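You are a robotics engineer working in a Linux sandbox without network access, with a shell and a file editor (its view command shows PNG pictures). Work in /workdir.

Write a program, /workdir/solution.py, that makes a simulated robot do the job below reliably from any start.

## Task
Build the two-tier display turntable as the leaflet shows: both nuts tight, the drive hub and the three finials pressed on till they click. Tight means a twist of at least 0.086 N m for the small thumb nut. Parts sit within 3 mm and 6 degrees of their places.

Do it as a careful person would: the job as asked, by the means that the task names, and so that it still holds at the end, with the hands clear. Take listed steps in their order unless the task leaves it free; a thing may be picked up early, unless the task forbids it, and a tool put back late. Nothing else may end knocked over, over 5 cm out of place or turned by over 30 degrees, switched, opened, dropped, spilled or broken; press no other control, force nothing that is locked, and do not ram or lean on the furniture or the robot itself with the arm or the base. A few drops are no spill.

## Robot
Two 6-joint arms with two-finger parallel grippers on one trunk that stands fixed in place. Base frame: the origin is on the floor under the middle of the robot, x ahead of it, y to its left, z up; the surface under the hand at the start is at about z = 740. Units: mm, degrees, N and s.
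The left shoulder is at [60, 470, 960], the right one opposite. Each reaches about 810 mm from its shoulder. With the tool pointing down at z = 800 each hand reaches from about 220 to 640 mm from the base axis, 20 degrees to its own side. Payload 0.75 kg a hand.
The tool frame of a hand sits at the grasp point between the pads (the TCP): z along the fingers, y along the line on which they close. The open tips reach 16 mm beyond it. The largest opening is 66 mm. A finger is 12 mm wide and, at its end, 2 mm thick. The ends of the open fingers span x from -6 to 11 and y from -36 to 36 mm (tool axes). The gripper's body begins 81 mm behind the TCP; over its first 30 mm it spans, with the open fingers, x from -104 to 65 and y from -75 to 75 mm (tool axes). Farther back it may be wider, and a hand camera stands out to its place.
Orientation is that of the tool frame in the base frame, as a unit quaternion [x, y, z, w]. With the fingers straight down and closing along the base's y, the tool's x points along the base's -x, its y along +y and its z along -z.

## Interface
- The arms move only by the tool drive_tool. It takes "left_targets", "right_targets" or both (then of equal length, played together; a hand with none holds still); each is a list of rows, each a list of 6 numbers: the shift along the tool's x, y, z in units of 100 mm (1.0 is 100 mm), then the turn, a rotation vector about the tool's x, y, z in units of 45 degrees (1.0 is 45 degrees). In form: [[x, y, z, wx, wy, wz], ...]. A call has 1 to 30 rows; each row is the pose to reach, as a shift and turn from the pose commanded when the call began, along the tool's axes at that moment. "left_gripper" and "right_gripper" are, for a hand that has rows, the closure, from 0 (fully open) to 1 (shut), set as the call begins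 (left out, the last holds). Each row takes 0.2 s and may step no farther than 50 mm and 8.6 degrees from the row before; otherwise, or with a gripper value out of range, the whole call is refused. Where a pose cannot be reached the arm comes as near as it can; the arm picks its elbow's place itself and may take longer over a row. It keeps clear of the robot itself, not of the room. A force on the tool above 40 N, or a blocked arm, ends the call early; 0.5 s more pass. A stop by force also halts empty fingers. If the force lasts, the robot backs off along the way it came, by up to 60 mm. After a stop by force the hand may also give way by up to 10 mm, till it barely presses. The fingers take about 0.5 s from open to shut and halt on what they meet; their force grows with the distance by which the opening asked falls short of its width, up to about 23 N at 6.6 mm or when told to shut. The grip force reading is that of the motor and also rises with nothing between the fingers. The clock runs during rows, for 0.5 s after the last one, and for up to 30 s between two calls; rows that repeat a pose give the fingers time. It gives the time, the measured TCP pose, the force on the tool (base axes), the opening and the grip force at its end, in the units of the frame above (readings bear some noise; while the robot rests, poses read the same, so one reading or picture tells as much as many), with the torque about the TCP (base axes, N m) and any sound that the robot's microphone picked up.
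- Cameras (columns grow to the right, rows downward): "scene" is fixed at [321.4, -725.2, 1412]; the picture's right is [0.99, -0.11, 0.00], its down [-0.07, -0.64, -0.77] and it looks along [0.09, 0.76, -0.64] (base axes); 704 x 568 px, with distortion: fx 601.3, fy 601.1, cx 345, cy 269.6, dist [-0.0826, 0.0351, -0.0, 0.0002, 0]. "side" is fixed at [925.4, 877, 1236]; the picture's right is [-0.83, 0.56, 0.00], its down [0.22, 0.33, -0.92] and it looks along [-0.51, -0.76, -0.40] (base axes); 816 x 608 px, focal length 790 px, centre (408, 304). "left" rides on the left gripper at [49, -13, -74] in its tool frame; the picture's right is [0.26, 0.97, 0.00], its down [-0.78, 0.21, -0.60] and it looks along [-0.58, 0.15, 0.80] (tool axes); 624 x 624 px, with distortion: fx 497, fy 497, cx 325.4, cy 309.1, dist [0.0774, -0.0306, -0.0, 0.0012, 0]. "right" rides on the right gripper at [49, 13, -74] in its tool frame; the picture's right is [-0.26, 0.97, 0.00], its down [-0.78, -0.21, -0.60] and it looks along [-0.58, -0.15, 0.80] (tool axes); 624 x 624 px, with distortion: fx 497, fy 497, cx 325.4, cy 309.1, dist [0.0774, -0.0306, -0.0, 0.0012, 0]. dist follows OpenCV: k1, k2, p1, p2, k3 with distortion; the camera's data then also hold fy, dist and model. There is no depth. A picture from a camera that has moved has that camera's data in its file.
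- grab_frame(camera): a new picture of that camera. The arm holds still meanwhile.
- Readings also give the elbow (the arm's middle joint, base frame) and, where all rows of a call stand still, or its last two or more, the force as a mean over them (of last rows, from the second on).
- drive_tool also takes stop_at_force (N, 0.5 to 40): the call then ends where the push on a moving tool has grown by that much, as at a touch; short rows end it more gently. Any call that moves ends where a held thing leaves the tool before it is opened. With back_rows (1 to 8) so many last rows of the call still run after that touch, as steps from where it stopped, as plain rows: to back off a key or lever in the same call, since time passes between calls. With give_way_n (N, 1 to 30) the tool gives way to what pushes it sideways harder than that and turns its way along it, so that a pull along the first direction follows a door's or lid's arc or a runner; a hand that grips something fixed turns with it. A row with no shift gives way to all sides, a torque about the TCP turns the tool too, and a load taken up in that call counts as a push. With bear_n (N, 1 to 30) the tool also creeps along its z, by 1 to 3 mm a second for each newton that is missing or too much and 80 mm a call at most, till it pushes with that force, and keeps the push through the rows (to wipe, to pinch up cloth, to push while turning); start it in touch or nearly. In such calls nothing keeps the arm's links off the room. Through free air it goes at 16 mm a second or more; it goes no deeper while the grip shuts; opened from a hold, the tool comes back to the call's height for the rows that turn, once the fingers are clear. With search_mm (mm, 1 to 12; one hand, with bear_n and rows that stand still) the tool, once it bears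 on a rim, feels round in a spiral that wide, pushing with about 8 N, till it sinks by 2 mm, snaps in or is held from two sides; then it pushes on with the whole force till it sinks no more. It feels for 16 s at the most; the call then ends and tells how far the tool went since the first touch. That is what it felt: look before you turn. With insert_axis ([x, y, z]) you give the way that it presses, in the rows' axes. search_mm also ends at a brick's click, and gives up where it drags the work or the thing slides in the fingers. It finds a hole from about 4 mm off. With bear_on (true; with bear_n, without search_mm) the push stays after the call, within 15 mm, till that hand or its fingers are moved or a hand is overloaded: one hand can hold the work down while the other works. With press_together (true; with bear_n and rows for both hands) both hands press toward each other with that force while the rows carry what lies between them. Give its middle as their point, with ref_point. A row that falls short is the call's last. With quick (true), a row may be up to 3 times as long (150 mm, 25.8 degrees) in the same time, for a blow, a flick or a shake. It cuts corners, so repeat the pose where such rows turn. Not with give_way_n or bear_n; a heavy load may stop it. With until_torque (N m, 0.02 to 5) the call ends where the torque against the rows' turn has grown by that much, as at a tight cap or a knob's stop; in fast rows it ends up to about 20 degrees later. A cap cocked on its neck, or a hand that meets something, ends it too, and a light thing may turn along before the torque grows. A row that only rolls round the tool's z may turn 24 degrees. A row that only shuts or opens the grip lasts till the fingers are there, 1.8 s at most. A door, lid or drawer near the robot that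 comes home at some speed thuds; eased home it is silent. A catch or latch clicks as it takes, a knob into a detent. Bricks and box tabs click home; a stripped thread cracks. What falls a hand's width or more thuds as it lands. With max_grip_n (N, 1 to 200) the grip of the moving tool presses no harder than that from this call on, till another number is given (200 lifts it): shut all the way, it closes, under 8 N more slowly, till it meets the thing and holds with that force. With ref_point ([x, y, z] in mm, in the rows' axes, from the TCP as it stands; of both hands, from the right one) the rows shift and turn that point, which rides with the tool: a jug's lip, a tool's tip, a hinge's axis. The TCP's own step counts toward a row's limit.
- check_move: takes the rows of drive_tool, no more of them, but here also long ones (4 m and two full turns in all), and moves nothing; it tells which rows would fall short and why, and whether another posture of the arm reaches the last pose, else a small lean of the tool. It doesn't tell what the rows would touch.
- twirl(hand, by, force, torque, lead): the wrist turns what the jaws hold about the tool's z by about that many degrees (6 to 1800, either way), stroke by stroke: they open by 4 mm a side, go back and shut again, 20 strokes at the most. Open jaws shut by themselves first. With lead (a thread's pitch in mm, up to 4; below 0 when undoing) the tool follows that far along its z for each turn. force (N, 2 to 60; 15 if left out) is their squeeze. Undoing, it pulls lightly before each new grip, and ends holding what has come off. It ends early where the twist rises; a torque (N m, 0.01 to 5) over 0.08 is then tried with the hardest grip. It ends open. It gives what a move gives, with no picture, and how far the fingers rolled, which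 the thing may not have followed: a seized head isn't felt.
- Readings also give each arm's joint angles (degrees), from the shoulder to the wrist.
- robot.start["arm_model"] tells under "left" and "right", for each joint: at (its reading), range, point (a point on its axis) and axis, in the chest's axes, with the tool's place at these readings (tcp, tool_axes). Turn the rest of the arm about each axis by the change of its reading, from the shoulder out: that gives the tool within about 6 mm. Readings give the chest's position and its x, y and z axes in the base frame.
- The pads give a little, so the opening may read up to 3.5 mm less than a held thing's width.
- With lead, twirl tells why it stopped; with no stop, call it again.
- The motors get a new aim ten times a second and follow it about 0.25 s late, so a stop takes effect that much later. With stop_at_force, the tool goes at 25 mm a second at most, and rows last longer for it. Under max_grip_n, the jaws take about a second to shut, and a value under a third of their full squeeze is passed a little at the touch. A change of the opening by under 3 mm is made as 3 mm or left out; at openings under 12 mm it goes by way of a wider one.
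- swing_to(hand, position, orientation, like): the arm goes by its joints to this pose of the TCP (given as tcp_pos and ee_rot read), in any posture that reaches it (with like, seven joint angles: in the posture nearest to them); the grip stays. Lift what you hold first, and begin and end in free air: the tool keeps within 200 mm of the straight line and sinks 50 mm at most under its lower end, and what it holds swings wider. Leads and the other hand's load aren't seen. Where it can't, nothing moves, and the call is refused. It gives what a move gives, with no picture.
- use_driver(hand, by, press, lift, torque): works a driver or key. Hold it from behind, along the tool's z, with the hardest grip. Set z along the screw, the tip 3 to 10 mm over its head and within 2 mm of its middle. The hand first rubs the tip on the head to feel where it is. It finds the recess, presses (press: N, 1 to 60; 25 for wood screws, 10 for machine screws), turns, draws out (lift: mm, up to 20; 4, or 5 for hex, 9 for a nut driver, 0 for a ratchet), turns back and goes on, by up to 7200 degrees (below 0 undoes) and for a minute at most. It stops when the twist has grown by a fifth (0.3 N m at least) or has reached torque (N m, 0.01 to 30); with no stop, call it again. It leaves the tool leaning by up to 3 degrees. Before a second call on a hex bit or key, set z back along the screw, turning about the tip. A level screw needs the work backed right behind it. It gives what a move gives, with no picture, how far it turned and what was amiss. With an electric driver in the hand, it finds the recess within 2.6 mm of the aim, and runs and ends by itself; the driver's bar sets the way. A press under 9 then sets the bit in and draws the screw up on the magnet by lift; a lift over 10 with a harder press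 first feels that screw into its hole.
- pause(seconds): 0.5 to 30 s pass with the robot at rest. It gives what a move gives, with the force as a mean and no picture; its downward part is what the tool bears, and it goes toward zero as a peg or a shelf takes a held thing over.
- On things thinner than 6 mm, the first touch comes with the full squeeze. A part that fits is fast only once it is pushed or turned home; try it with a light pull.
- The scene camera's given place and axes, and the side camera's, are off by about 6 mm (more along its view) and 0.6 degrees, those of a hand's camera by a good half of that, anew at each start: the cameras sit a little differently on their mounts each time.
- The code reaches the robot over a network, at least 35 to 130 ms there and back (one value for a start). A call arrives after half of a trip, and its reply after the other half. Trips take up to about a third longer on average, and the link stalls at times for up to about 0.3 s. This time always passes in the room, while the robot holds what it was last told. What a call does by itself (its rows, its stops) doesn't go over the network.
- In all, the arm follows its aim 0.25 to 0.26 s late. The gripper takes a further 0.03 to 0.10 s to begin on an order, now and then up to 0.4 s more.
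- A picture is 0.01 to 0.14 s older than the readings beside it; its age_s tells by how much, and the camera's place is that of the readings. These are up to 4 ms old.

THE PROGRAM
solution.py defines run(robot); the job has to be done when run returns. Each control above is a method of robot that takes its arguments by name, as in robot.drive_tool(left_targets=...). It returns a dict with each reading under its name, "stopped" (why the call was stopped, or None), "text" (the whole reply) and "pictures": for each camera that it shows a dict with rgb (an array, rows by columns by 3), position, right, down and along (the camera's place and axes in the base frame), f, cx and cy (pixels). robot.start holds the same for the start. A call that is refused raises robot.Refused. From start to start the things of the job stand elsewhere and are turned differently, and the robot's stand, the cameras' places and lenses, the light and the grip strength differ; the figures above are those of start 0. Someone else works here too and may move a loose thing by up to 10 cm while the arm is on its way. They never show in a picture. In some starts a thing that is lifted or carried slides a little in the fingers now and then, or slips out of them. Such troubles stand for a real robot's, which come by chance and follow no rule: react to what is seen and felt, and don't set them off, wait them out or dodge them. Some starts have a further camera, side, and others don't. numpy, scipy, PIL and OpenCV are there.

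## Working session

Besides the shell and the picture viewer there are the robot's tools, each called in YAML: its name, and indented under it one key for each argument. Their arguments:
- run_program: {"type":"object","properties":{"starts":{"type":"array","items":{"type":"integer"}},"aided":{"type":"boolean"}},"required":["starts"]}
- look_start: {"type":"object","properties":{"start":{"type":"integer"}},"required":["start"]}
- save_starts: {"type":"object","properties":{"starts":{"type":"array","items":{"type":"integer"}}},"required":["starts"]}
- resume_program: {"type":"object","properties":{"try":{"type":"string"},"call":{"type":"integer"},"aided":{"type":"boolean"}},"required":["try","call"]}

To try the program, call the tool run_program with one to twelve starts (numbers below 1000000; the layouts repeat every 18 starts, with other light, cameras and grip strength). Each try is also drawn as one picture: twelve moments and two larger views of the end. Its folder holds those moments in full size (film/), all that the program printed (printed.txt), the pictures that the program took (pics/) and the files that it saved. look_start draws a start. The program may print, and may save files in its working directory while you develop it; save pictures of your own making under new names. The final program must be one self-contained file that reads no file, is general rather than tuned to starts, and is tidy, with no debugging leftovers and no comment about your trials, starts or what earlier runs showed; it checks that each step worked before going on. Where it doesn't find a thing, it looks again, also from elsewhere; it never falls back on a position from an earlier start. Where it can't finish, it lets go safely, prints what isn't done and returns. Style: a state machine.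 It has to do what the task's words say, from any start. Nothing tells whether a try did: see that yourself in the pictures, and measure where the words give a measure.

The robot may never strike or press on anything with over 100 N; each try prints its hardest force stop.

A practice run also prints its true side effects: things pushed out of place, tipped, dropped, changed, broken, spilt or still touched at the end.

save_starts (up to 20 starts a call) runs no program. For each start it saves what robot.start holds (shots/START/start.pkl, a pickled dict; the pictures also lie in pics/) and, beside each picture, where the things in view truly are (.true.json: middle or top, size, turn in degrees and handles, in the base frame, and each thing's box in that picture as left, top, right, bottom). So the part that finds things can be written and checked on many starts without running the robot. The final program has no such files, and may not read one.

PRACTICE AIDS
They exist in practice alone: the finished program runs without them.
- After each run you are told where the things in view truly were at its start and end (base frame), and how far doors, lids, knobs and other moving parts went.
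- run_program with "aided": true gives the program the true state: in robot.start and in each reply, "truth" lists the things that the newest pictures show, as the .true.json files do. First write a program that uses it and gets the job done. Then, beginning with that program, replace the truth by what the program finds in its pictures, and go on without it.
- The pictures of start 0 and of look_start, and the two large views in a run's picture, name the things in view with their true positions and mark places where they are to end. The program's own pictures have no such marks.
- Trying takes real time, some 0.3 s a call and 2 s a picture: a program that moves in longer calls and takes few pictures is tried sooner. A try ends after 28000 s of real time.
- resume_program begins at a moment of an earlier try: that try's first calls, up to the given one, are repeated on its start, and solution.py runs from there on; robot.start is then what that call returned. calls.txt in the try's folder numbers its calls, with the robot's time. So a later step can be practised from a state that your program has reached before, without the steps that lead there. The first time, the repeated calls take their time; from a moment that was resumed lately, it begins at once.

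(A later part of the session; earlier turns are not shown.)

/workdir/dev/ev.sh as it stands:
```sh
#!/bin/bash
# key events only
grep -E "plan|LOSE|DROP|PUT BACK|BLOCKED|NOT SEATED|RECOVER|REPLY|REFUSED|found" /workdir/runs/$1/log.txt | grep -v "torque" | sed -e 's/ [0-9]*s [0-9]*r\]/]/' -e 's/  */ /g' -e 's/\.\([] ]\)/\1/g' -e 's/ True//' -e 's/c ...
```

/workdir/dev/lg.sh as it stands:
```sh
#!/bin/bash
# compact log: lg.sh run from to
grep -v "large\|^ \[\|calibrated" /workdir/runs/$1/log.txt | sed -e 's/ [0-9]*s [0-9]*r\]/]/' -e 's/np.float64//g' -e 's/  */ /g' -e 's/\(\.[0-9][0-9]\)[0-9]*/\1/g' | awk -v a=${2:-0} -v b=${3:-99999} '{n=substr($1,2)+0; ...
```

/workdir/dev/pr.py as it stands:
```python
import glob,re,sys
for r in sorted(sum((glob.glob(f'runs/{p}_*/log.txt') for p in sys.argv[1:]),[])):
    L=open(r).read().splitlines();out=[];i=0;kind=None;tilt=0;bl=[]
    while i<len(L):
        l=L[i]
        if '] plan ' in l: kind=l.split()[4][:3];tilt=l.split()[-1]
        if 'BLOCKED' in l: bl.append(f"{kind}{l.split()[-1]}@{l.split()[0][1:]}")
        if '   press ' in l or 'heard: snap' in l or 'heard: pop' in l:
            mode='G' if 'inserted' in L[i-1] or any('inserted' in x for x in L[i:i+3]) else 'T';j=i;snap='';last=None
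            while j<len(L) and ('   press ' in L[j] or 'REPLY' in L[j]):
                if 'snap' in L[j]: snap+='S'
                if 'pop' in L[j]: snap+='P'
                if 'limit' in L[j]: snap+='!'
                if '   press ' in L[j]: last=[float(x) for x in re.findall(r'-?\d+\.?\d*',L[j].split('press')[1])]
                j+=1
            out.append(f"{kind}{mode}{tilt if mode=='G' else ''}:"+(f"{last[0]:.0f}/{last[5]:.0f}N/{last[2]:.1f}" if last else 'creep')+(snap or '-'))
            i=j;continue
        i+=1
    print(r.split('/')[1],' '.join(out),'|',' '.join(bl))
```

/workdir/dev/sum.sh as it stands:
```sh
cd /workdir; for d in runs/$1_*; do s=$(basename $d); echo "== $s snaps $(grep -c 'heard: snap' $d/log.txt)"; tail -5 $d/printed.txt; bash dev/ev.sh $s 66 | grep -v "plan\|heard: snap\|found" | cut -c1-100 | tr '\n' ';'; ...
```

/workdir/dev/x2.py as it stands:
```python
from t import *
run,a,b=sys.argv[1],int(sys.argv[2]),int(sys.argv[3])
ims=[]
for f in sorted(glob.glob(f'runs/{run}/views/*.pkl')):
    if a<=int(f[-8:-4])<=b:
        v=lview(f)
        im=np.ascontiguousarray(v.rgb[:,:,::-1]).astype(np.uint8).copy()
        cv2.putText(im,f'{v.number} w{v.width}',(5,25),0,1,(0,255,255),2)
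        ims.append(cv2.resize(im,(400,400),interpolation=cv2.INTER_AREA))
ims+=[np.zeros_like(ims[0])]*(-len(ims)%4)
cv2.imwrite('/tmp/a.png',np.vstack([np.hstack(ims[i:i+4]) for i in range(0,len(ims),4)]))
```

run_program:
  starts: [54,62,63,64,65,66,67,68]

```text
start 54: the program ran to its end; ended at 1688 s after 1339 calls; force stops 0; side effects: none; picture: runs/047_start54/film.png
truly, at the start (base frame, mm): green gear motor middle [626.0, -85.0, 767.0], turned -101.0 degrees; roller bracket middle [300.0, 208.0, 766.0], turned 138.0 degrees; orange roller middle [365.0, -65.0, 762.0], turned -179.0 degrees; roller bracket middle [361.0, 23.0, 766.0], turned 29.0 degrees; orange roller middle [365.0, -123.0, 762.0], turned -179.0 degrees; roller bracket middle [311.0, 502.0, 766.0], turned 119.0 degrees; orange roller middle [365.0, -181.0, 762.0], turned -179.0 degrees; roller bracket middle [342.0, 236.0, 766.0], turned 29.0 degrees; orange roller middle [365.0, -239.0, 762.0], turned -179.0 degrees; black platter middle [523.0, 445.0, 766.0], turned -32.0 degrees; pillar middle [505.0, -60.0, 788.0], turned -90.0 degrees; pillar middle [505.0, -110.0, 788.0], turned -90.0 degrees; pillar middle [505.0, -160.0, 788.0], turned -90.0 degrees; white upper tier middle [595.0, -220.0, 771.0], turned -90.0 degrees; small thumb nut middle [287.0, 130.0, 755.0], turned 142.0 degrees; small thumb nut middle [587.0, -358.0, 747.0], turned 173.0 degrees
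truly, at the end (base frame, mm): green gear motor middle [489.0, 66.0, 779.0], turned -90.0 degrees; roller bracket middle [538.0, 139.0, 778.0], turned -135.0 degrees; orange roller middle [442.0, 138.0, 791.0], turned -144.0 degrees; roller bracket middle [537.0, 42.0, 778.0], turned -46.0 degrees; orange roller middle [537.0, 138.0, 791.0], turned -45.0 degrees; roller bracket middle [441.0, 139.0, 778.0], turned 134.0 degrees; orange roller middle [441.0, 44.0, 791.0], turned 134.0 degrees; roller bracket middle [441.0, 43.0, 778.0], turned 45.0 degrees; orange roller middle [537.0, 42.0, 791.0], turned 44.0 degrees; black platter middle [490.0, 92.0, 813.0], turned -119.0 degrees; pillar middle [489.0, 144.0, 848.0], turned -75.0 degrees; pillar middle [445.0, 65.0, 848.0], turned -62.0 degrees; pillar middle [535.0, 67.0, 848.0], turned -162.0 degrees; white upper tier middle [490.0, 92.0, 883.0], turned 1.0 degrees; small thumb nut middle [518.0, 76.0, 787.0], turned -7.0 degrees; small thumb nut middle [460.0, 77.0, 787.0], turned -5.0 degrees
Done: all parts are in place, both nuts withstood 0.092 N m, and 4 parts clicked.

start 62: the program ran to its end; ended at 1243 s after 1025 calls; force stops 0; side effects: none; picture: runs/047_start62/film.png
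truly, at the start (base frame, mm): green gear motor middle [590.0, 114.0, 767.0], turned -90.0 degrees; roller bracket middle [619.0, 384.0, 766.0], turned 107.0 degrees; orange roller middle [365.0, 135.0, 762.0], turned -170.0 degrees; roller bracket middle [364.0, 335.0, 766.0], turned 81.0 degrees; orange roller middle [365.0, 77.0, 762.0], turned -170.0 degrees; roller bracket middle [372.0, 516.0, 766.0], turned -170.0 degrees; orange roller middle [365.0, 19.0, 762.0], turned -170.0 degrees; roller bracket middle [352.0, 573.0, 766.0], turned -54.0 degrees; orange roller middle [365.0, -39.0, 762.0], turned -170.0 degrees; black platter middle [499.0, 676.0, 765.0], turned 98.0 degrees; pillar middle [505.0, 140.0, 788.0], turned -90.0 degrees; pillar middle [505.0, 90.0, 788.0], turned -90.0 degrees; pillar middle [505.0, 40.0, 788.0], turned -90.0 degrees; white upper tier middle [595.0, -20.0, 771.0], turned -90.0 degrees; small thumb nut middle [297.0, 305.0, 755.0], turned -16.0 degrees; small thumb nut middle [366.0, 178.0, 755.0], turned -127.0 degrees
truly, at the end (base frame, mm): green gear motor middle [490.0, 266.0, 779.0], turned -90.0 degrees; roller bracket middle [442.0, 339.0, 778.0], turned 135.0 degrees; orange roller middle [538.0, 242.0, 791.0], turned -154.0 degrees; roller bracket middle [538.0, 243.0, 778.0], turned 135.0 degrees; orange roller middle [539.0, 339.0, 791.0], turned 134.0 degrees; roller bracket middle [539.0, 339.0, 778.0], turned -135.0 degrees; orange roller middle [442.0, 242.0, 791.0], turned 73.0 degrees; roller bracket middle [442.0, 242.0, 778.0], turned -135.0 degrees; orange roller middle [443.0, 338.0, 791.0], turned -135.0 degrees; black platter middle [491.0, 292.0, 813.0], turned -1.0 degrees; pillar middle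 [491.0, 344.0, 848.0], turned -62.0 degrees; pillar middle [535.0, 265.0, 848.0], turned -76.0 degrees; pillar middle [445.0, 267.0, 848.0], turned -79.0 degrees; white upper tier middle [490.0, 292.0, 883.0], turned -1.0 degrees; small thumb nut middle [519.0, 276.0, 787.0], turned -1.0 degrees; small thumb nut middle [461.0, 276.0, 787.0], turned -128.0 degrees
Done: all parts are in place, both nuts withstood 0.092 N m, and 4 parts clicked.

start 63: the program ran to its end; ended at 1574 s after 1203 calls; force stops 0; side effects: none; picture: runs/047_start63/film.png
truly, at the start (base frame, mm): green gear motor middle [571.0, -35.0, 767.0], turned -166.0 degrees; roller bracket middle [339.0, 443.0, 766.0], turned -4.0 degrees; orange roller middle [365.0, -15.0, 762.0], turned 166.0 degrees; roller bracket middle [627.0, 282.0, 766.0], turned 150.0 degrees; orange roller middle [365.0, -73.0, 762.0], turned 166.0 degrees; roller bracket middle [324.0, 488.0, 766.0], turned 87.0 degrees; orange roller middle [365.0, -131.0, 762.0], turned 166.0 degrees; roller bracket middle [306.0, 384.0, 766.0], turned -95.0 degrees; orange roller middle [365.0, -189.0, 762.0], turned 166.0 degrees; black platter middle [519.0, 467.0, 768.0], turned -92.0 degrees; pillar middle [505.0, -10.0, 788.0], turned -90.0 degrees; pillar middle [505.0, -60.0, 788.0], turned -90.0 degrees; pillar middle [505.0, -110.0, 788.0], turned -90.0 degrees; white upper tier middle [595.0, -170.0, 771.0], turned -90.0 degrees; small thumb nut middle [320.0, -224.0, 755.0], turned -101.0 degrees; small thumb nut middle [481.0, -221.0, 755.0], turned 21.0 degrees
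truly, at the end (base frame, mm): green gear motor middle [490.0, 115.0, 779.0], turned -90.0 degrees; roller bracket middle [442.0, 188.0, 778.0], turned -45.0 degrees; orange roller middle [537.0, 188.0, 791.0], turned 94.0 degrees; roller bracket middle [539.0, 92.0, 778.0], turned 135.0 degrees; orange roller middle [443.0, 187.0, 791.0], turned -136.0 degrees; roller bracket middle [442.0, 92.0, 778.0], turned 45.0 degrees; orange roller middle [539.0, 92.0, 791.0], turned -135.0 degrees; roller bracket middle [538.0, 188.0, 778.0], turned -135.0 degrees; orange roller middle [442.0, 91.0, 791.0], turned -38.0 degrees; black platter middle [489.0, 139.0, 813.0], turned -120.0 degrees; pillar middle [489.0, 191.0, 848.0], turned -67.0 degrees; pillar middle [534.0, 113.0, 848.0], turned -91.0 degrees; pillar middle [444.0, 113.0, 848.0], turned -91.0 degrees; white upper tier middle [489.0, 139.0, 883.0], turned 0.0 degrees; small thumb nut middle [461.0, 126.0, 787.0], turned 63.0 degrees; small thumb nut middle [519.0, 126.0, 787.0], turned 25.0 degrees
Done: all parts are in place, both nuts withstood 0.092 N m, and 4 parts clicked.

start 64: the program ran to its end; ended at 876 s after 523 calls; force stops 0; side effects: none; picture: runs/047_start64/film.png
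truly, at the start (base frame, mm): green gear motor middle [618.0, -157.0, 767.0], turned -173.0 degrees; roller bracket middle [367.0, 336.0, 766.0], turned 125.0 degrees; orange roller middle [365.0, -165.0, 762.0], turned 173.0 degrees; roller bracket middle [479.0, 364.0, 766.0], turned 119.0 degrees; orange roller middle [365.0, -223.0, 762.0], turned 173.0 degrees; roller bracket middle [551.0, 118.0, 766.0], turned 107.0 degrees; orange roller middle [365.0, -281.0, 762.0], turned 173.0 degrees; roller bracket middle [410.0, 390.0, 766.0], turned -123.0 degrees; orange roller middle [365.0, -339.0, 762.0], turned 173.0 degrees; black platter middle [530.0, 235.0, 771.0], turned -90.0 degrees; pillar middle [505.0, -160.0, 788.0], turned -90.0 degrees; pillar middle [505.0, -210.0, 788.0], turned -90.0 degrees; pillar middle [505.0, -260.0, 788.0], turned -90.0 degrees; white upper tier middle [595.0, -320.0, 771.0], turned -90.0 degrees; small thumb nut middle [367.0, -12.0, 755.0], turned -119.0 degrees; small thumb nut middle [611.0, -59.0, 755.0], turned 69.0 degrees
truly, at the end (base frame, mm): green gear motor middle [513.0, -17.0, 779.0], turned -90.0 degrees; roller bracket middle [387.0, 353.0, 766.0], turned 126.0 degrees; orange roller middle [388.0, -148.0, 762.0], turned 93.0 degrees; roller bracket middle [499.0, 383.0, 766.0], turned 119.0 degrees; orange roller middle [389.0, -206.0, 762.0], turned 179.0 degrees; roller bracket middle [574.0, 138.0, 766.0], turned 106.0 degrees; orange roller middle [389.0, -264.0, 762.0], turned 179.0 degrees; roller bracket middle [430.0, 408.0, 766.0], turned -122.0 degrees; orange roller middle [390.0, -322.0, 762.0], turned 180.0 degrees; black platter middle [552.0, 254.0, 771.0], turned -90.0 degrees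; pillar middle [528.0, -142.0, 788.0], turned -89.0 degrees; pillar middle [529.0, -192.0, 788.0], turned -88.0 degrees; pillar middle [529.0, -241.0, 788.0], turned -89.0 degrees; white upper tier middle [621.0, -300.0, 771.0], turned -90.0 degrees; small thumb nut middle [484.0, -6.0, 787.0], turned -133.0 degrees; small thumb nut middle [542.0, -6.0, 789.0], turned -168.0 degrees
Not done: 1 of 2 nut parts are not in place and fast.
Not done: 1 of 1 hub parts are not in place and fast.
Not done: 4 of 4 bracket parts are not in place and fast.
Not done: 4 of 4 roller parts are not in place and fast.
Not done: 1 of 1 platter parts are not in place and fast.
Not done: 3 of 3 pillar parts are not in place and fast.
Not done: 1 of 1 tier parts are not in place and fast.
Not done: 3 of 3 finial parts are not in place and fast.

start 65: the program ran to its end; ended at 1538 s after 1175 calls; force stops 0; side effects: none; picture: runs/047_start65/film.png
truly, at the start (base frame, mm): green gear motor middle [443.0, -176.0, 767.0], turned 128.0 degrees; roller bracket middle [495.0, 315.0, 766.0], turned -16.0 degrees; orange roller middle [365.0, 35.0, 762.0], turned 92.0 degrees; roller bracket middle [298.0, 567.0, 766.0], turned -35.0 degrees; orange roller middle [365.0, -23.0, 762.0], turned 92.0 degrees; roller bracket middle [368.0, 293.0, 766.0], turned -16.0 degrees; orange roller middle [365.0, -81.0, 762.0], turned 92.0 degrees; roller bracket middle [421.0, 345.0, 766.0], turned -161.0 degrees; orange roller middle [365.0, -139.0, 762.0], turned 92.0 degrees; black platter middle [519.0, 541.0, 767.0], turned 151.0 degrees; pillar middle [505.0, 40.0, 788.0], turned -90.0 degrees; pillar middle [505.0, -10.0, 788.0], turned -90.0 degrees; pillar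 middle [505.0, -60.0, 788.0], turned -90.0 degrees; white upper tier middle [595.0, -120.0, 771.0], turned -90.0 degrees; small thumb nut middle [289.0, -130.0, 755.0], turned -171.0 degrees; small thumb nut middle [447.0, 14.0, 755.0], turned -96.0 degrees
truly, at the end (base frame, mm): green gear motor middle [490.0, 165.0, 779.0], turned -90.0 degrees; roller bracket middle [442.0, 238.0, 778.0], turned -45.0 degrees; orange roller middle [538.0, 237.0, 791.0], turned 134.0 degrees; roller bracket middle [538.0, 238.0, 778.0], turned -135.0 degrees; orange roller middle [441.0, 142.0, 791.0], turned 135.0 degrees; roller bracket middle [538.0, 142.0, 778.0], turned -45.0 degrees; orange roller middle [538.0, 142.0, 791.0], turned -135.0 degrees; roller bracket middle [441.0, 142.0, 778.0], turned -135.0 degrees; orange roller middle [442.0, 238.0, 791.0], turned 45.0 degrees; black platter middle [491.0, 190.0, 813.0], turned 120.0 degrees; pillar middle [446.0, 163.0, 848.0], turned -89.0 degrees; pillar middle [491.0, 242.0, 848.0], turned -78.0 degrees; pillar middle [536.0, 164.0, 848.0], turned -87.0 degrees; white upper tier middle [491.0, 189.0, 883.0], turned 0.0 degrees; small thumb nut middle [518.0, 176.0, 787.0], turned 147.0 degrees; small thumb nut middle [461.0, 176.0, 787.0], turned -180.0 degrees
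Done: all parts are in place, both nuts withstood 0.092 N m, and 4 parts clicked.

start 66: the program ran to its end; ended at 1550 s after 1184 calls; force stops 0; side effects: none; picture: runs/047_start66/film.png
truly, at the start (base frame, mm): green gear motor middle [530.0, -254.0, 764.0], turned 9.0 degrees; roller bracket middle [361.0, 131.0, 766.0], turned -31.0 degrees; orange roller middle [365.0, 35.0, 762.0], turned 170.0 degrees; roller bracket middle [385.0, 360.0, 766.0], turned 101.0 degrees; orange roller middle [365.0, -23.0, 762.0], turned 170.0 degrees; roller bracket middle [324.0, 421.0, 766.0], turned 123.0 degrees; orange roller middle [365.0, -81.0, 762.0], turned 170.0 degrees; roller bracket middle [516.0, 329.0, 766.0], turned -91.0 degrees; orange roller middle [365.0, -139.0, 762.0], turned 170.0 degrees; black platter middle [527.0, 544.0, 766.0], turned -19.0 degrees; pillar middle [505.0, 40.0, 788.0], turned -90.0 degrees; pillar middle [505.0, -10.0, 788.0], turned -90.0 degrees; pillar middle [505.0, -60.0, 788.0], turned -90.0 degrees; white upper tier middle [595.0, -120.0, 771.0], turned -90.0 degrees; small thumb nut middle [579.0, 41.0, 755.0], turned -40.0 degrees; small thumb nut middle [659.0, 168.0, 755.0], turned -170.0 degrees
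truly, at the end (base frame, mm): green gear motor middle [490.0, 165.0, 779.0], turned -90.0 degrees; roller bracket middle [539.0, 238.0, 778.0], turned 45.0 degrees; orange roller middle [540.0, 238.0, 791.0], turned 135.0 degrees; roller bracket middle [442.0, 142.0, 778.0], turned 45.0 degrees; orange roller middle [442.0, 143.0, 791.0], turned 135.0 degrees; roller bracket middle [442.0, 239.0, 778.0], turned 135.0 degrees; orange roller middle [538.0, 141.0, 791.0], turned -136.0 degrees; roller bracket middle [538.0, 142.0, 778.0], turned -46.0 degrees; orange roller middle [442.0, 239.0, 791.0], turned -135.0 degrees; black platter middle [491.0, 190.0, 813.0], turned -121.0 degrees; pillar middle [446.0, 165.0, 848.0], turned -91.0 degrees; pillar middle [492.0, 242.0, 848.0], turned -76.0 degrees; pillar middle [536.0, 164.0, 848.0], turned -89.0 degrees; white upper tier middle [491.0, 191.0, 883.0], turned 0.0 degrees; small thumb nut middle [519.0, 176.0, 787.0], turned -125.0 degrees; small thumb nut middle [461.0, 176.0, 787.0], turned -170.0 degrees
Done: all parts are in place, both nuts withstood 0.092 N m, and 4 parts clicked.

start 67: the program ran to its end; ended at 1608 s after 1267 calls; force stops 0; side effects: none; picture: runs/047_start67/film.png
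truly, at the start (base frame, mm): green gear motor middle [612.0, 81.0, 767.0], turned -90.0 degrees; roller bracket middle [377.0, 301.0, 766.0], turned -170.0 degrees; orange roller middle [415.0, 85.0, 762.0], turned 175.0 degrees; roller bracket middle [648.0, 400.0, 766.0], turned -172.0 degrees; orange roller middle [415.0, 27.0, 762.0], turned 175.0 degrees; roller bracket middle [377.0, 237.0, 766.0], turned -121.0 degrees; orange roller middle [415.0, -31.0, 762.0], turned 175.0 degrees; roller bracket middle [369.0, 379.0, 766.0], turned -21.0 degrees; orange roller middle [415.0, -89.0, 762.0], turned 175.0 degrees; black platter middle [573.0, 604.0, 766.0], turned 127.0 degrees; pillar middle [555.0, 90.0, 788.0], turned -90.0 degrees; pillar middle [555.0, 40.0, 788.0], turned -90.0 degrees; pillar middle [555.0, -10.0, 788.0], turned -90.0 degrees; white upper tier middle [645.0, -70.0, 771.0], turned -90.0 degrees; small thumb nut middle [699.0, 301.0, 755.0], turned 156.0 degrees; small thumb nut middle [558.0, -187.0, 755.0], turned 54.0 degrees
truly, at the end (base frame, mm): green gear motor middle [540.0, 215.0, 779.0], turned -90.0 degrees; roller bracket middle [587.0, 288.0, 778.0], turned -135.0 degrees; orange roller middle [491.0, 288.0, 791.0], turned -139.0 degrees; roller bracket middle [588.0, 192.0, 778.0], turned -44.0 degrees; orange roller middle [587.0, 288.0, 791.0], turned 142.0 degrees; roller bracket middle [492.0, 287.0, 778.0], turned -45.0 degrees; orange roller middle [589.0, 191.0, 791.0], turned 51.0 degrees; roller bracket middle [492.0, 191.0, 778.0], turned -135.0 degrees; orange roller middle [491.0, 191.0, 791.0], turned 135.0 degrees; black platter middle [541.0, 239.0, 813.0], turned 117.0 degrees; pillar middle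 [543.0, 291.0, 848.0], turned 93.0 degrees; pillar middle [495.0, 215.0, 848.0], turned -73.0 degrees; pillar middle [585.0, 211.0, 848.0], turned -92.0 degrees; white upper tier middle [541.0, 238.0, 883.0], turned -2.0 degrees; small thumb nut middle [511.0, 226.0, 787.0], turned -136.0 degrees; small thumb nut middle [569.0, 226.0, 787.0], turned 129.0 degrees
Done: all parts are in place, both nuts withstood 0.092 N m, and 4 parts clicked.

start 68: the program ran to its end; ended at 1458 s after 1114 calls; force stops 0; side effects: none; picture: runs/047_start68/film.png
truly, at the start (base frame, mm): green gear motor middle [650.0, 128.0, 767.0], turned 127.0 degrees; roller bracket middle [439.0, 139.0, 766.0], turned -97.0 degrees; orange roller middle [365.0, 135.0, 762.0], turned 166.0 degrees; roller bracket middle [660.0, 382.0, 766.0], turned 75.0 degrees; orange roller middle [365.0, 77.0, 762.0], turned 166.0 degrees; roller bracket middle [311.0, 672.0, 766.0], turned 171.0 degrees; orange roller middle [365.0, 19.0, 762.0], turned 166.0 degrees; roller bracket middle [313.0, 582.0, 766.0], turned -64.0 degrees; orange roller middle [365.0, -39.0, 762.0], turned 166.0 degrees; black platter middle [550.0, 535.0, 771.0], turned -94.0 degrees; pillar middle [505.0, 140.0, 788.0], turned -90.0 degrees; pillar middle [505.0, 90.0, 788.0], turned -90.0 degrees; pillar middle [505.0, 40.0, 788.0], turned -90.0 degrees; white upper tier middle [595.0, -20.0, 771.0], turned -90.0 degrees; small thumb nut middle [292.0, 153.0, 755.0], turned 102.0 degrees; small thumb nut middle [331.0, 116.0, 755.0], turned 176.0 degrees
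truly, at the end (base frame, mm): green gear motor middle [490.0, 265.0, 779.0], turned -90.0 degrees; roller bracket middle [442.0, 242.0, 778.0], turned -135.0 degrees; orange roller middle [443.0, 242.0, 791.0], turned 134.0 degrees; roller bracket middle [539.0, 338.0, 778.0], turned 45.0 degrees; orange roller middle [539.0, 242.0, 791.0], turned -137.0 degrees; roller bracket middle [442.0, 339.0, 778.0], turned 135.0 degrees; orange roller middle [443.0, 338.0, 791.0], turned -136.0 degrees; roller bracket middle [538.0, 242.0, 778.0], turned -45.0 degrees; orange roller middle [539.0, 338.0, 791.0], turned -17.0 degrees; black platter middle [491.0, 290.0, 813.0], turned -121.0 degrees; pillar middle [535.0, 264.0, 848.0], turned -82.0 degrees; pillar middle [445.0, 265.0, 848.0], turned -74.0 degrees; pillar middle [491.0, 342.0, 848.0], turned -61.0 degrees; white upper tier middle [491.0, 290.0, 883.0], turned 0.0 degrees; small thumb nut middle [519.0, 276.0, 787.0], turned 102.0 degrees; small thumb nut middle [461.0, 276.0, 787.0], turned -158.0 degrees
Done: all parts are in place, both nuts withstood 0.092 N m, and 4 parts clicked.
```

```bash
cd /workdir; export OMP_NUM_THREADS=1; bash dev/sum.sh 047 | cut -c1-260 | grep -v "Not done\|^Done\|^$"; bash dev/ev.sh 047_start64 100 600| cut -c1-200 | tail -30; grep -E "stroke|anchor|gauge" runs/047_start64/log.txt | cut -c1-110 | sed -n '8,110p'
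```

```text
== 047_start54 snaps 4
[383] BLOCKED 8.9;[401] BLOCKED 9.6;[416] BLOCKED 9.4;[431] BLOCKED 10.0;[435] PUT BACK 4;[477] BLOCKED 10.6;[498] BLOCKED 8.7;[514] BLOCKED 10.0;[1300] LOSE finial [360 56 758];
== 047_start62 snaps 4
== 047_start63 snaps 4
== 047_start64 snaps 0
[367] REPLY drive_tool stopped in row 26 (right hand): the held thing left the tool; the commanded p;[367] RECOVER;[383] REPLY drive_tool stopped in row 23 (right hand): the held thing left the tool; the commanded p;[383] RECOVER;[400] REPLY drive_tool stopped
== 047_start65 snaps 4
== 047_start66 snaps 4
== 047_start67 snaps 4
== 047_start68 snaps 4
[133] BLOCKED 11.7;
047_start54 hubG5:16/20N/0.4- hubT:16/16N/0.3S finG40:13/14N/0.3S finG30:16/16N/0.4S finT:creepS | nut8.9@383 nut9.6@401 nut9.4@416 nut10.0@431 nut10.6@477 nut8.7@498 nut10.0@514
047_start62 hubG5:16/19N/0.9S finG5:16/19N/0.5S finT:creepS finG40:20/22N/0.5S | 
047_start63 hubG5:13/15N/0.6S finG40:16/19N/0.2S finG5:20/23N/1.1- finT:20/20N/0.7S finT:creepS | 
047_start64  | 
047_start65 hubG5:20/23N/0.5S finT:creepS finG5:creepS finG5:20/23N/1.4S | 
047_start66 hubG5:16/19N/0.3S finT:creepS finG5:20/24N/0.9- finT:20/25N/1.1S finG5:10/17N/0.3S | 
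047_start67 hubG0:20/21N/0.5- hubT:20/17N/1.0S finT:creepS finG30:13/20N/0.9S finG5:20/20N/1.0- finT:13/23N/0.7S | 
047_start68 hubG10:20/20N/0.2S finG5:20/28N/0.7- finT:16/24N/0.4S finG5:20/22N/0.2- finT:27/26N/0.9S finG40:24/29N/1.2- finT:24/23N/1.3S | mot11.7@133
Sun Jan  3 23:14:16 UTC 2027
[110] plan motor [316 1 769] right to [494 -24 762] 0.5 3.0 tilt 10
[150] plan nut [371 -12 758] right to [465 -24 782] 0.3 0.3 tilt 10
[309] plan nut [615 -58 756] right to [522 -25 781] 14.2 4.5 tilt 35
[367] REPLY drive_tool stopped in row 26 (right hand): the held thing left the tool; the commanded pose is now
[367] RECOVER
[383] REPLY drive_tool stopped in row 23 (right hand): the held thing left the tool; the commanded pose is now
[383] RECOVER
[400] REPLY drive_tool stopped in row 24 (right hand): the held thing left the tool; the commanded pose is now
[400] RECOVER
[414] REPLY drive_tool stopped in row 23 (right hand): the held thing left the tool; the commanded pose is now
[414] RECOVER
[430] REPLY drive_tool stopped in row 8 (right hand): the held thing left the tool; the commanded pose is now 
[430] RECOVER
[447] REPLY drive_tool stopped in row 7 (left hand): the held thing left the tool; the commanded pose is now t
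[447] RECOVER
[462] REPLY drive_tool stopped in row 6 (right hand): the held thing left the tool; the commanded pose is now 
[462] RECOVER
[483] LOSE nut [546 -5 793]
[489] found nut [543 -7 788] [0 0 0]
[489] plan nut [543 -7 788] left to [546 -5 782] 3.1 3.1 tilt 25
[503] PUT BACK 4
[188 309s 343r] gauge nut 0.6 112 [-0.66  0.01  5.58] [ 0.2   1.11 -0.  ]
[190 315s 347r] anchor base 0.76 382 [ 0.16 -0.19  0.04  0.07 -0.19 -0.15]
[203 338s 375r] stroke 0 5.58 False 0 13.9 300 - 33.5
[212 361s 396r] stroke 1 5.0 False 0 14.0 299 - 33.1
[221 383s 414r] stroke 2 4.41 False 0 14.0 300 - 33.0
[224 389s 418r] anchor base 0.75 296 [-0.59 -0.67  1.2   0.19 -0.16 -0.01]
[230 406s 436r] stroke 3 3.83 False 0 13.9 300 - 32.6
[239 429s 457r] stroke 4 3.25 False 0 13.9 300 - 32.8
[244 449s 477r] stroke 5 2.67 False 0 13.9 300 - 32.6
[247 455s 481r] anchor base 0.76 302 [-0.42 -1.01  0.55  0.18 -0.11 -0.25]
[253 472s 517r] stroke 6 2.08 False 0 14.0 300 - 33.0
[260 490s 535r] stroke 7 1.5 True 1 13.9 174 S 33.0
[273 506s 553r] stroke 8 1.16 True 2 14.2 11 SSS 33.6
[276 508s 556r] anchor base 0.74 296 [ 0.05 -0.44  0.49  0.17 -0.15  0.08]
[291 524s 593r] stroke 9 1.14 True 3 14.6 19 SSS 32.8
[305 538s 612r] stroke 10 1.11 True 4 14.2 14 SSS 32.8
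[309 542s 615r] anchor base 0.7 369 [-0.35  0.16 -0.02  0.25 -0.1   0.02]
[309 542s 615r] gauge nut 0.62 95 [0.08 0.12 1.25] [-1.34  0.27 -0.  ]
[326 559s 630r] anchor base 0.75 362 [-0.09  0.81  0.26  0.    0.04  0.25]
[330 562s 633r] anchor base 0.74 356 [ 0.12 -0.1  -0.03 -0.1   0.05  0.02]
[348 578s 651r] anchor base 0.73 670 [ 0.33 -0.23 -0.33 -0.02 -0.11  0.04]
[348 578s 651r] gauge nut 0.54 107 [-0.25  0.21  6.52] [ 1.26 -0.37  0.  ]
[350 581s 653r] anchor base 0.71 653 [ 0.03  0.18  0.13  0.02 -0.09 -0.  ]
[356 596s 669r] stroke 0 6.52 False 0 14.0 299 - 32.9
[373 625s 693r] anchor base 0.69 1208 [ 4.07  3.73  0.07  0.07  0.06 -0.02]
[375 632s 698r] anchor base 0.71 662 [-0.47 -0.11  0.02  0.01 -0.1   0.01]
[389 656s 720r] anchor base 0.69 1204 [2.96 3.9  0.24 0.08 0.03 0.05]
[391 663s 724r] anchor base 0.71 665 [-0.34 -0.27  0.22  0.01 -0.1  -0.  ]
[405 684s 744r] anchor base 0.69 1209 [ 2.76  4.13 -0.05  0.07  0.03  0.08]
[407 691s 748r] anchor base 0.71 646 [-0.17  0.17  0.28  0.02 -0.14  0.01]
[420 714s 772r] anchor base 0.67 1190 [2.54 2.9  0.1  0.01 0.06 0.06]
[422 720s 777r] anchor base 0.71 655 [-0.43 -0.07  0.26  0.01 -0.15 -0.01]
[435 736s 791r] anchor base 0.7 1236 [4.49 4.31 0.29 0.02 0.03 0.1 ]
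[439 749s 798r] anchor base 0.64 537 [-0.58 -0.14 -0.29 -0.22 -0.03 -0.1 ]
[453 766s 814r] anchor base 0.71 1220 [ 3.69 -6.75 -1.64  0.12  0.19 -0.06]
[456 779s 821r] anchor base 0.71 612 [ 1.2   2.07 -0.04  0.05 -0.16  0.18]
[468 794s 843r] anchor base 0.69 1234 [ 3.82  5.85  0.11  0.06  0.03 -0.02]
[472 807s 850r] anchor base 0.68 507 [-0.4  -0.2   0.09 -0.2  -0.08 -0.09]
[503 849s 886r] anchor base 0.37 489 [-2.22  1.21  0.67  0.07  0.18  0.03]
[521 867s 908r] anchor base 0.47 1043 [-2.74 -3.89 -2.18 -0.12 -0.44  0.33]
```

```bash
cd /workdir; export OMP_NUM_THREADS=1; grep -E "^\[?(35[0-9]|36[0-9]|37[6-9]|38[0-4]|44[3-7])\b" runs/047_start64/trace.txt | cut -c1-250;  bash dev/lg.sh 047_start64 462 523 | cut -c1-250; python dev/x2.py 047_start64 348 391
```

```text
[351 582.5] r p[512.2 -35.5 836.1] q[  44.2    50.63   54.52    0.12   56.34 -148.97] lag[ 0.17  0.28  0.25 -0.42  0.01  0.43] w25.7 F[2.6, 3.2, 3.8] T[-0.24, 0.17, 0.01]
[352 583.4] r p[516.3 -31.  820.4] q[  44.18   53.51   52.02    0.32   56.06 -148.99] lag[ 0.18  0.36  0.82 -0.41  0.39  0.52] w25.7 F[-12.3, -12.2, 2.1] T[-0.2, 0.14, 0.02]
[353 584.2] r p[519.4 -27.9 806.6] q[  44.18   55.9    50.03    0.32   55.72 -148.99] lag[ 0.2   0.48  0.63 -0.53  0.55  0.62] w25.7 F[-11.6, -11.6, 2.0] T[-0.24, 0.19, 0.02]
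[354 585.8] r p[519.7 -27.4 806.7] q[  44.17   55.95   49.94    0.43   55.65 -149.08] lag[ 0.19  0.53  0.53 -0.42  0.49  0.54] w14.9 F[-9.8, -9.6, 3.8] T[-0.39, 0.15, 0.0]
[355 586.7] r p[519.6 -27.4 806.9] q[  44.18   55.95   49.9     0.41   55.73 -149.18] lag[ 0.02  1.8   0.35 -0.01  0.09 -0.06] w14.9 F[-8.5, -7.9, -2.9] T[0.1, -0.31, -0.02]
[356 595.7] r p[520.1 -27.8 809.4] q[ 44.1   55.74  49.81   0.5   56.02 150.3 ] lag[-0.06  1.59  0.25  0.08  0.38 -0.58] w14.0 F[-6.7, -7.2, -1.2] T[-0.03, 0.15, 0.02]
[357 597.4] r p[521.3 -26.3 812.1] q[ 44.12  55.75  49.34   0.5   56.07 150.8 ] lag[-0.05  1.61 -0.22  0.09  0.44 -0.08] w23.9 F[-4.4, -4.3, -0.2] T[0.14, -0.11, 0.03]
[358 602.0] r p[521.4 -26.5 812.3] q[  44.13   55.75   49.31    0.41   56.14 -149.69] lag[ 0.02  1.79  0.35 -0.08  0.08  0.31] w23.9 F[-1.8, -2.3, -0.9] T[0.04, 0.04, -0.05]
[359 602.9] r p[518.1 -26.8 805.4] q[  44.3    55.75   50.62    0.45   55.04 -149.08] lag[-0.02  0.33  0.26 -0.51  0.05 -0.04] w23.9 F[3.6, 2.8, 3.3] T[-0.22, 0.14, 0.04]
[360 603.8] r p[518.6 -28.4 805.4] q[  44.07   55.95   50.12    0.82   55.83 -149.48] lag[ 0.13  0.5   0.63 -0.2   0.09  0.26] w23.9 F[-15.2, -13.3, 1.6] T[0.18, -0.24, -0.01]
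[361 604.6] r p[518.7 -28.4 805.3] q[  44.07   55.98   50.06    0.8    55.87 -149.48] lag[-0.05  2.82  0.1   0.22  0.27 -0.14] w23.9 F[14.7, 14.3, -2.9] T[-0.12, 0.23, -0.01]
[362 605.5] r p[520.1 -28.1 807.4] q[  44.05   55.61   50.54    0.63   55.13 -149.46] lag[-0.2   2.97  0.27  0.32  0.07 -0.36] w23.9 F[13.7, 12.9, -3.5] T[-0.14, 0.23, 0.02]
[363 606.4] r p[519.8 -27.9 807.3] q[  44.08   55.59   50.62    0.63   55.03 -149.49] lag[-0.08  0.78  0.76 -0.   -0.27 -0.2 ] w23.9 F[-2.6, -2.9, 1.2] T[-0.23, 0.1, 0.0]
[364 607.2] r p[519.1 -27.5 805.9] q[  44.21   55.76   50.51    0.42   55.12 -149.28] lag[-0.11  0.34  0.97 -0.06 -0.48 -0.22] w23.9 F[-13.1, -12.6, 1.2] T[0.13, -0.08, -0.01]
[365 608.8] r p[519.1 -27.5 805.9] q[  44.21   55.76   50.51    0.42   55.12 -149.28] lag[-0.11  0.34  0.97 -0.06 -0.48 -0.22] w14.8 F[-9.4, -9.4, 2.1] T[-0.12, -0.17, -0.01]
[366 609.7] r p[519.  -27.7 806. ] q[  44.2    55.75   50.5     0.44   55.22 -149.39] lag[ 0.    1.73  0.49  0.02  0.04 -0.05] w14.8 F[-6.0, -5.3, -2.7] T[0.01, -0.28, -0.01]
[367 618.1] r p[520.9 -28.1 813.7] q[44.02 55.34 49.79  0.53 56.23 99.83] lag[ -0.17   1.31  -0.22   0.11   1.04 -50.84] w0.0 F[-10.4, -11.0, -1.0] T[0.22, -0.16, -0.04]
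[368 618.9] r p[520.9 -27.9 814.9] q[44.04 55.3  49.63  0.52 56.43 99.8 ] lag[ 0.03  1.7   0.34 -0.    0.15  0.03] w0.0 F[-8.8, -8.7, -1.8] T[0.13, -0.23, -0.01]
[369 619.8] r p[520.4 -28.3 815.2] q[44.04 55.31 49.51  0.52 56.81 99.83] lag[0.01 2.69 0.13 0.   0.13 0.08] w0.0 F[4.5, 3.3, -4.0] T[0.14, -0.23, 0.02]
[376 633.5] r p[512.9 -34.3 845.8] q[  44.11   48.62   56.95    0.6    53.76 -149.42] lag[-0.11  0.75  0.68 -0.15  0.16 -0.18] w25.6 F[-9.7, -10.0, 0.2] T[-0.04, -0.05, 0.03]
[377 634.4] r p[515.2 -30.2 836.5] q[  44.22   50.38   55.43    0.65   53.44 -149.39] lag[-0.13  0.54  0.39 -0.26  0.2  -0.42] w25.6 F[-12.3, -11.7, 0.0] T[0.1, -0.27, 0.07]
[378 635.3] r p[518.9 -28.8 818.6] q[  44.13   53.13   53.52    0.44   53.14 -149.08] lag[ 0.1   0.46  0.64  0.19  0.5  -0.15] w25.6 F[-11.6, -12.0, 1.9] T[-0.15, 0.23, -0.02]
[379 636.2] r p[519.1 -26.7 818.9] q[  44.22   53.16   53.53    0.53   52.63 -149.28] lag[-0.11  1.16  0.45 -0.36  0.09  0.31] w25.6 F[-9.1, -9.4, -0.6] T[0.06, -0.2, 0.02]
[380 637.1] r p[521.8 -24.1 805.7] q[  44.15   55.43   51.62    0.84   52.46 -149.48] lag[ 0.1   0.39  0.8  -0.08  0.15 -0.05] w25.6 F[-12.5, -12.9, 1.5] T[-0.12, 0.05, -0.03]
[381 638.7] r p[522.  -23.9 805.7] q[  44.12   55.48   51.55    0.92   52.47 -149.78] lag[ 0.07  0.44  0.73  0.01  0.16 -0.35] w14.9 F[-7.5, -6.4, 3.2] T[-0.45, 0.21, -0.03]
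[382 639.6] r p[521.9 -24.  805.7] q[  44.12   55.48   51.52    0.92   52.53 -149.78] lag[-0.01  1.8   0.3   0.03  0.05  0.04] w14.9 F[-6.3, -6.3, -2.2] T[0.04, -0.25, -0.04]
[383 649.2] r p[524.1 -23.6 813.4] q[44.   54.8  51.51  0.99 52.53 78.6 ] lag[ -0.14   1.11   0.29   0.1    0.06 -71.58] w0.0 F[0.7, 0.0, 1.5] T[-0.03, 0.07, 0.03]
[384 650.0] r p[523.7 -24.  813.3] q[43.99 54.78 51.51  1.01 52.7  78.73] lag[-0.02  1.78  0.34  0.05  0.16  0.17] w0.0 F[-1.1, -0.4, -2.4] T[-0.06, 0.02, 0.02]
[443 752.3] l p[529.4   2.8 818.1] q[ 43.62  54.09  52.03   6.99  46.04 145.08] lag[ 0.13  0.75  0.21  0.33  0.52 -0.12] w25.9 F[-15.0, 13.6, 1.6] T[-0.18, -0.14, 0.03]
[444 753.2] l p[533.3  -1.  805.2] q[ 43.61  56.65  49.62   7.02  45.73 145.02] lag[ 0.05  0.64  0.51  0.23  0.46 -0.1 ] w25.9 F[-14.8, 13.3, 1.1] T[-0.14, -0.01, -0.02]
[445 755.2] l p[533.8  -1.3 805.1] q[ 43.61  56.75  49.45   6.99  45.66 145.01] lag[ 0.05  0.75  0.34  0.2   0.39 -0.1 ] w14.6 F[-6.8, 5.4, 3.0] T[0.12, 0.33, -0.08]
[446 756.1] l p[533.8  -1.2 805.5] q[ 43.6   56.72  49.43   7.01  45.75 145.02] lag[-0.04  1.97  0.22  0.15  0.18  0.  ] w14.6 F[-5.1, 4.8, -1.6] T[-0.2, -0.15, -0.03]
[447 759.6] l p[533.   -2.1 811.8] q[43.72 56.14 49.34  6.9  46.35 81.3 ] lag[  0.09   1.4    0.13   0.03   0.78 236.29] w0.0 F[-9.2, 10.2, -1.6] T[-0.19, -0.14, 0.07]
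[462] REPLY drive_tool stopped in row 6 (right hand): the held thing left the tool; the commanded pose is now the measured one ['stopped in row 6 (rig
[462] RECOVER
[468] anchor base 0.69 1234 [ 3.82 5.85 0.11 0.06 0.03 -0.02]
[472] anchor base 0.68 507 [-0.4 -0.2 0.09 -0.2 -0.08 -0.09]
 step 32.0 [31.76 2.22]; step 14 [14.14 1. ];
[483] LOSE nut [546. -5. 793.]
[489] found nut [543. -7. 788.] [0. 0. 0.]
[489] plan nut [543. -7. 788.] left to [546. -5. 782.] True costs 3.1 3.1 tilt 25
[491] relocate nut 0.6 76 [ 4.1 2.28 0.48 -1.54 0.03 0. ]
 step 32.0 [31.62 0.75]; step 15.9 [16.01 0.81];
[495] relocate nut 0.78 76 [-0.68 -0.44 0.59 -0.09 0.36 -0. ]
 creep 0.0 [6.9 0.53]; creep 0 [0.24 0.25];
[497] grip at [0.24 0.25]
[498] gripped 13.9 15.1
[503] held 0.94 [ 0.19 -0.01 0.44 -0.13 -0.63 -0.06]
[503] anchor base 0.37 489 [-2.22 1.21 0.67 0.07 0.18 0.03]
[503] PUT BACK 4
[505] held 0.97 [ 0.52 -0.1 0.06 -0.62 -1.28 -0.29]
 step 11 [4.56 1.84]; step 5 [3.01 1.42];
[509] held 0.98 [ 0.38 -0.06 -0.06 -0.15 -0.35 -0.07]
 step 2 [1.49 0.47]; creep 0.0 [1.32 0.27]; creep 0 [1.5 0.26]; creep 2.5 [1.43 0.84];
[514] inserted [0.63 0.84]
[521] anchor base 0.47 1043 [-2.74 -3.89 -2.18 -0.12 -0.44 0.33]
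```

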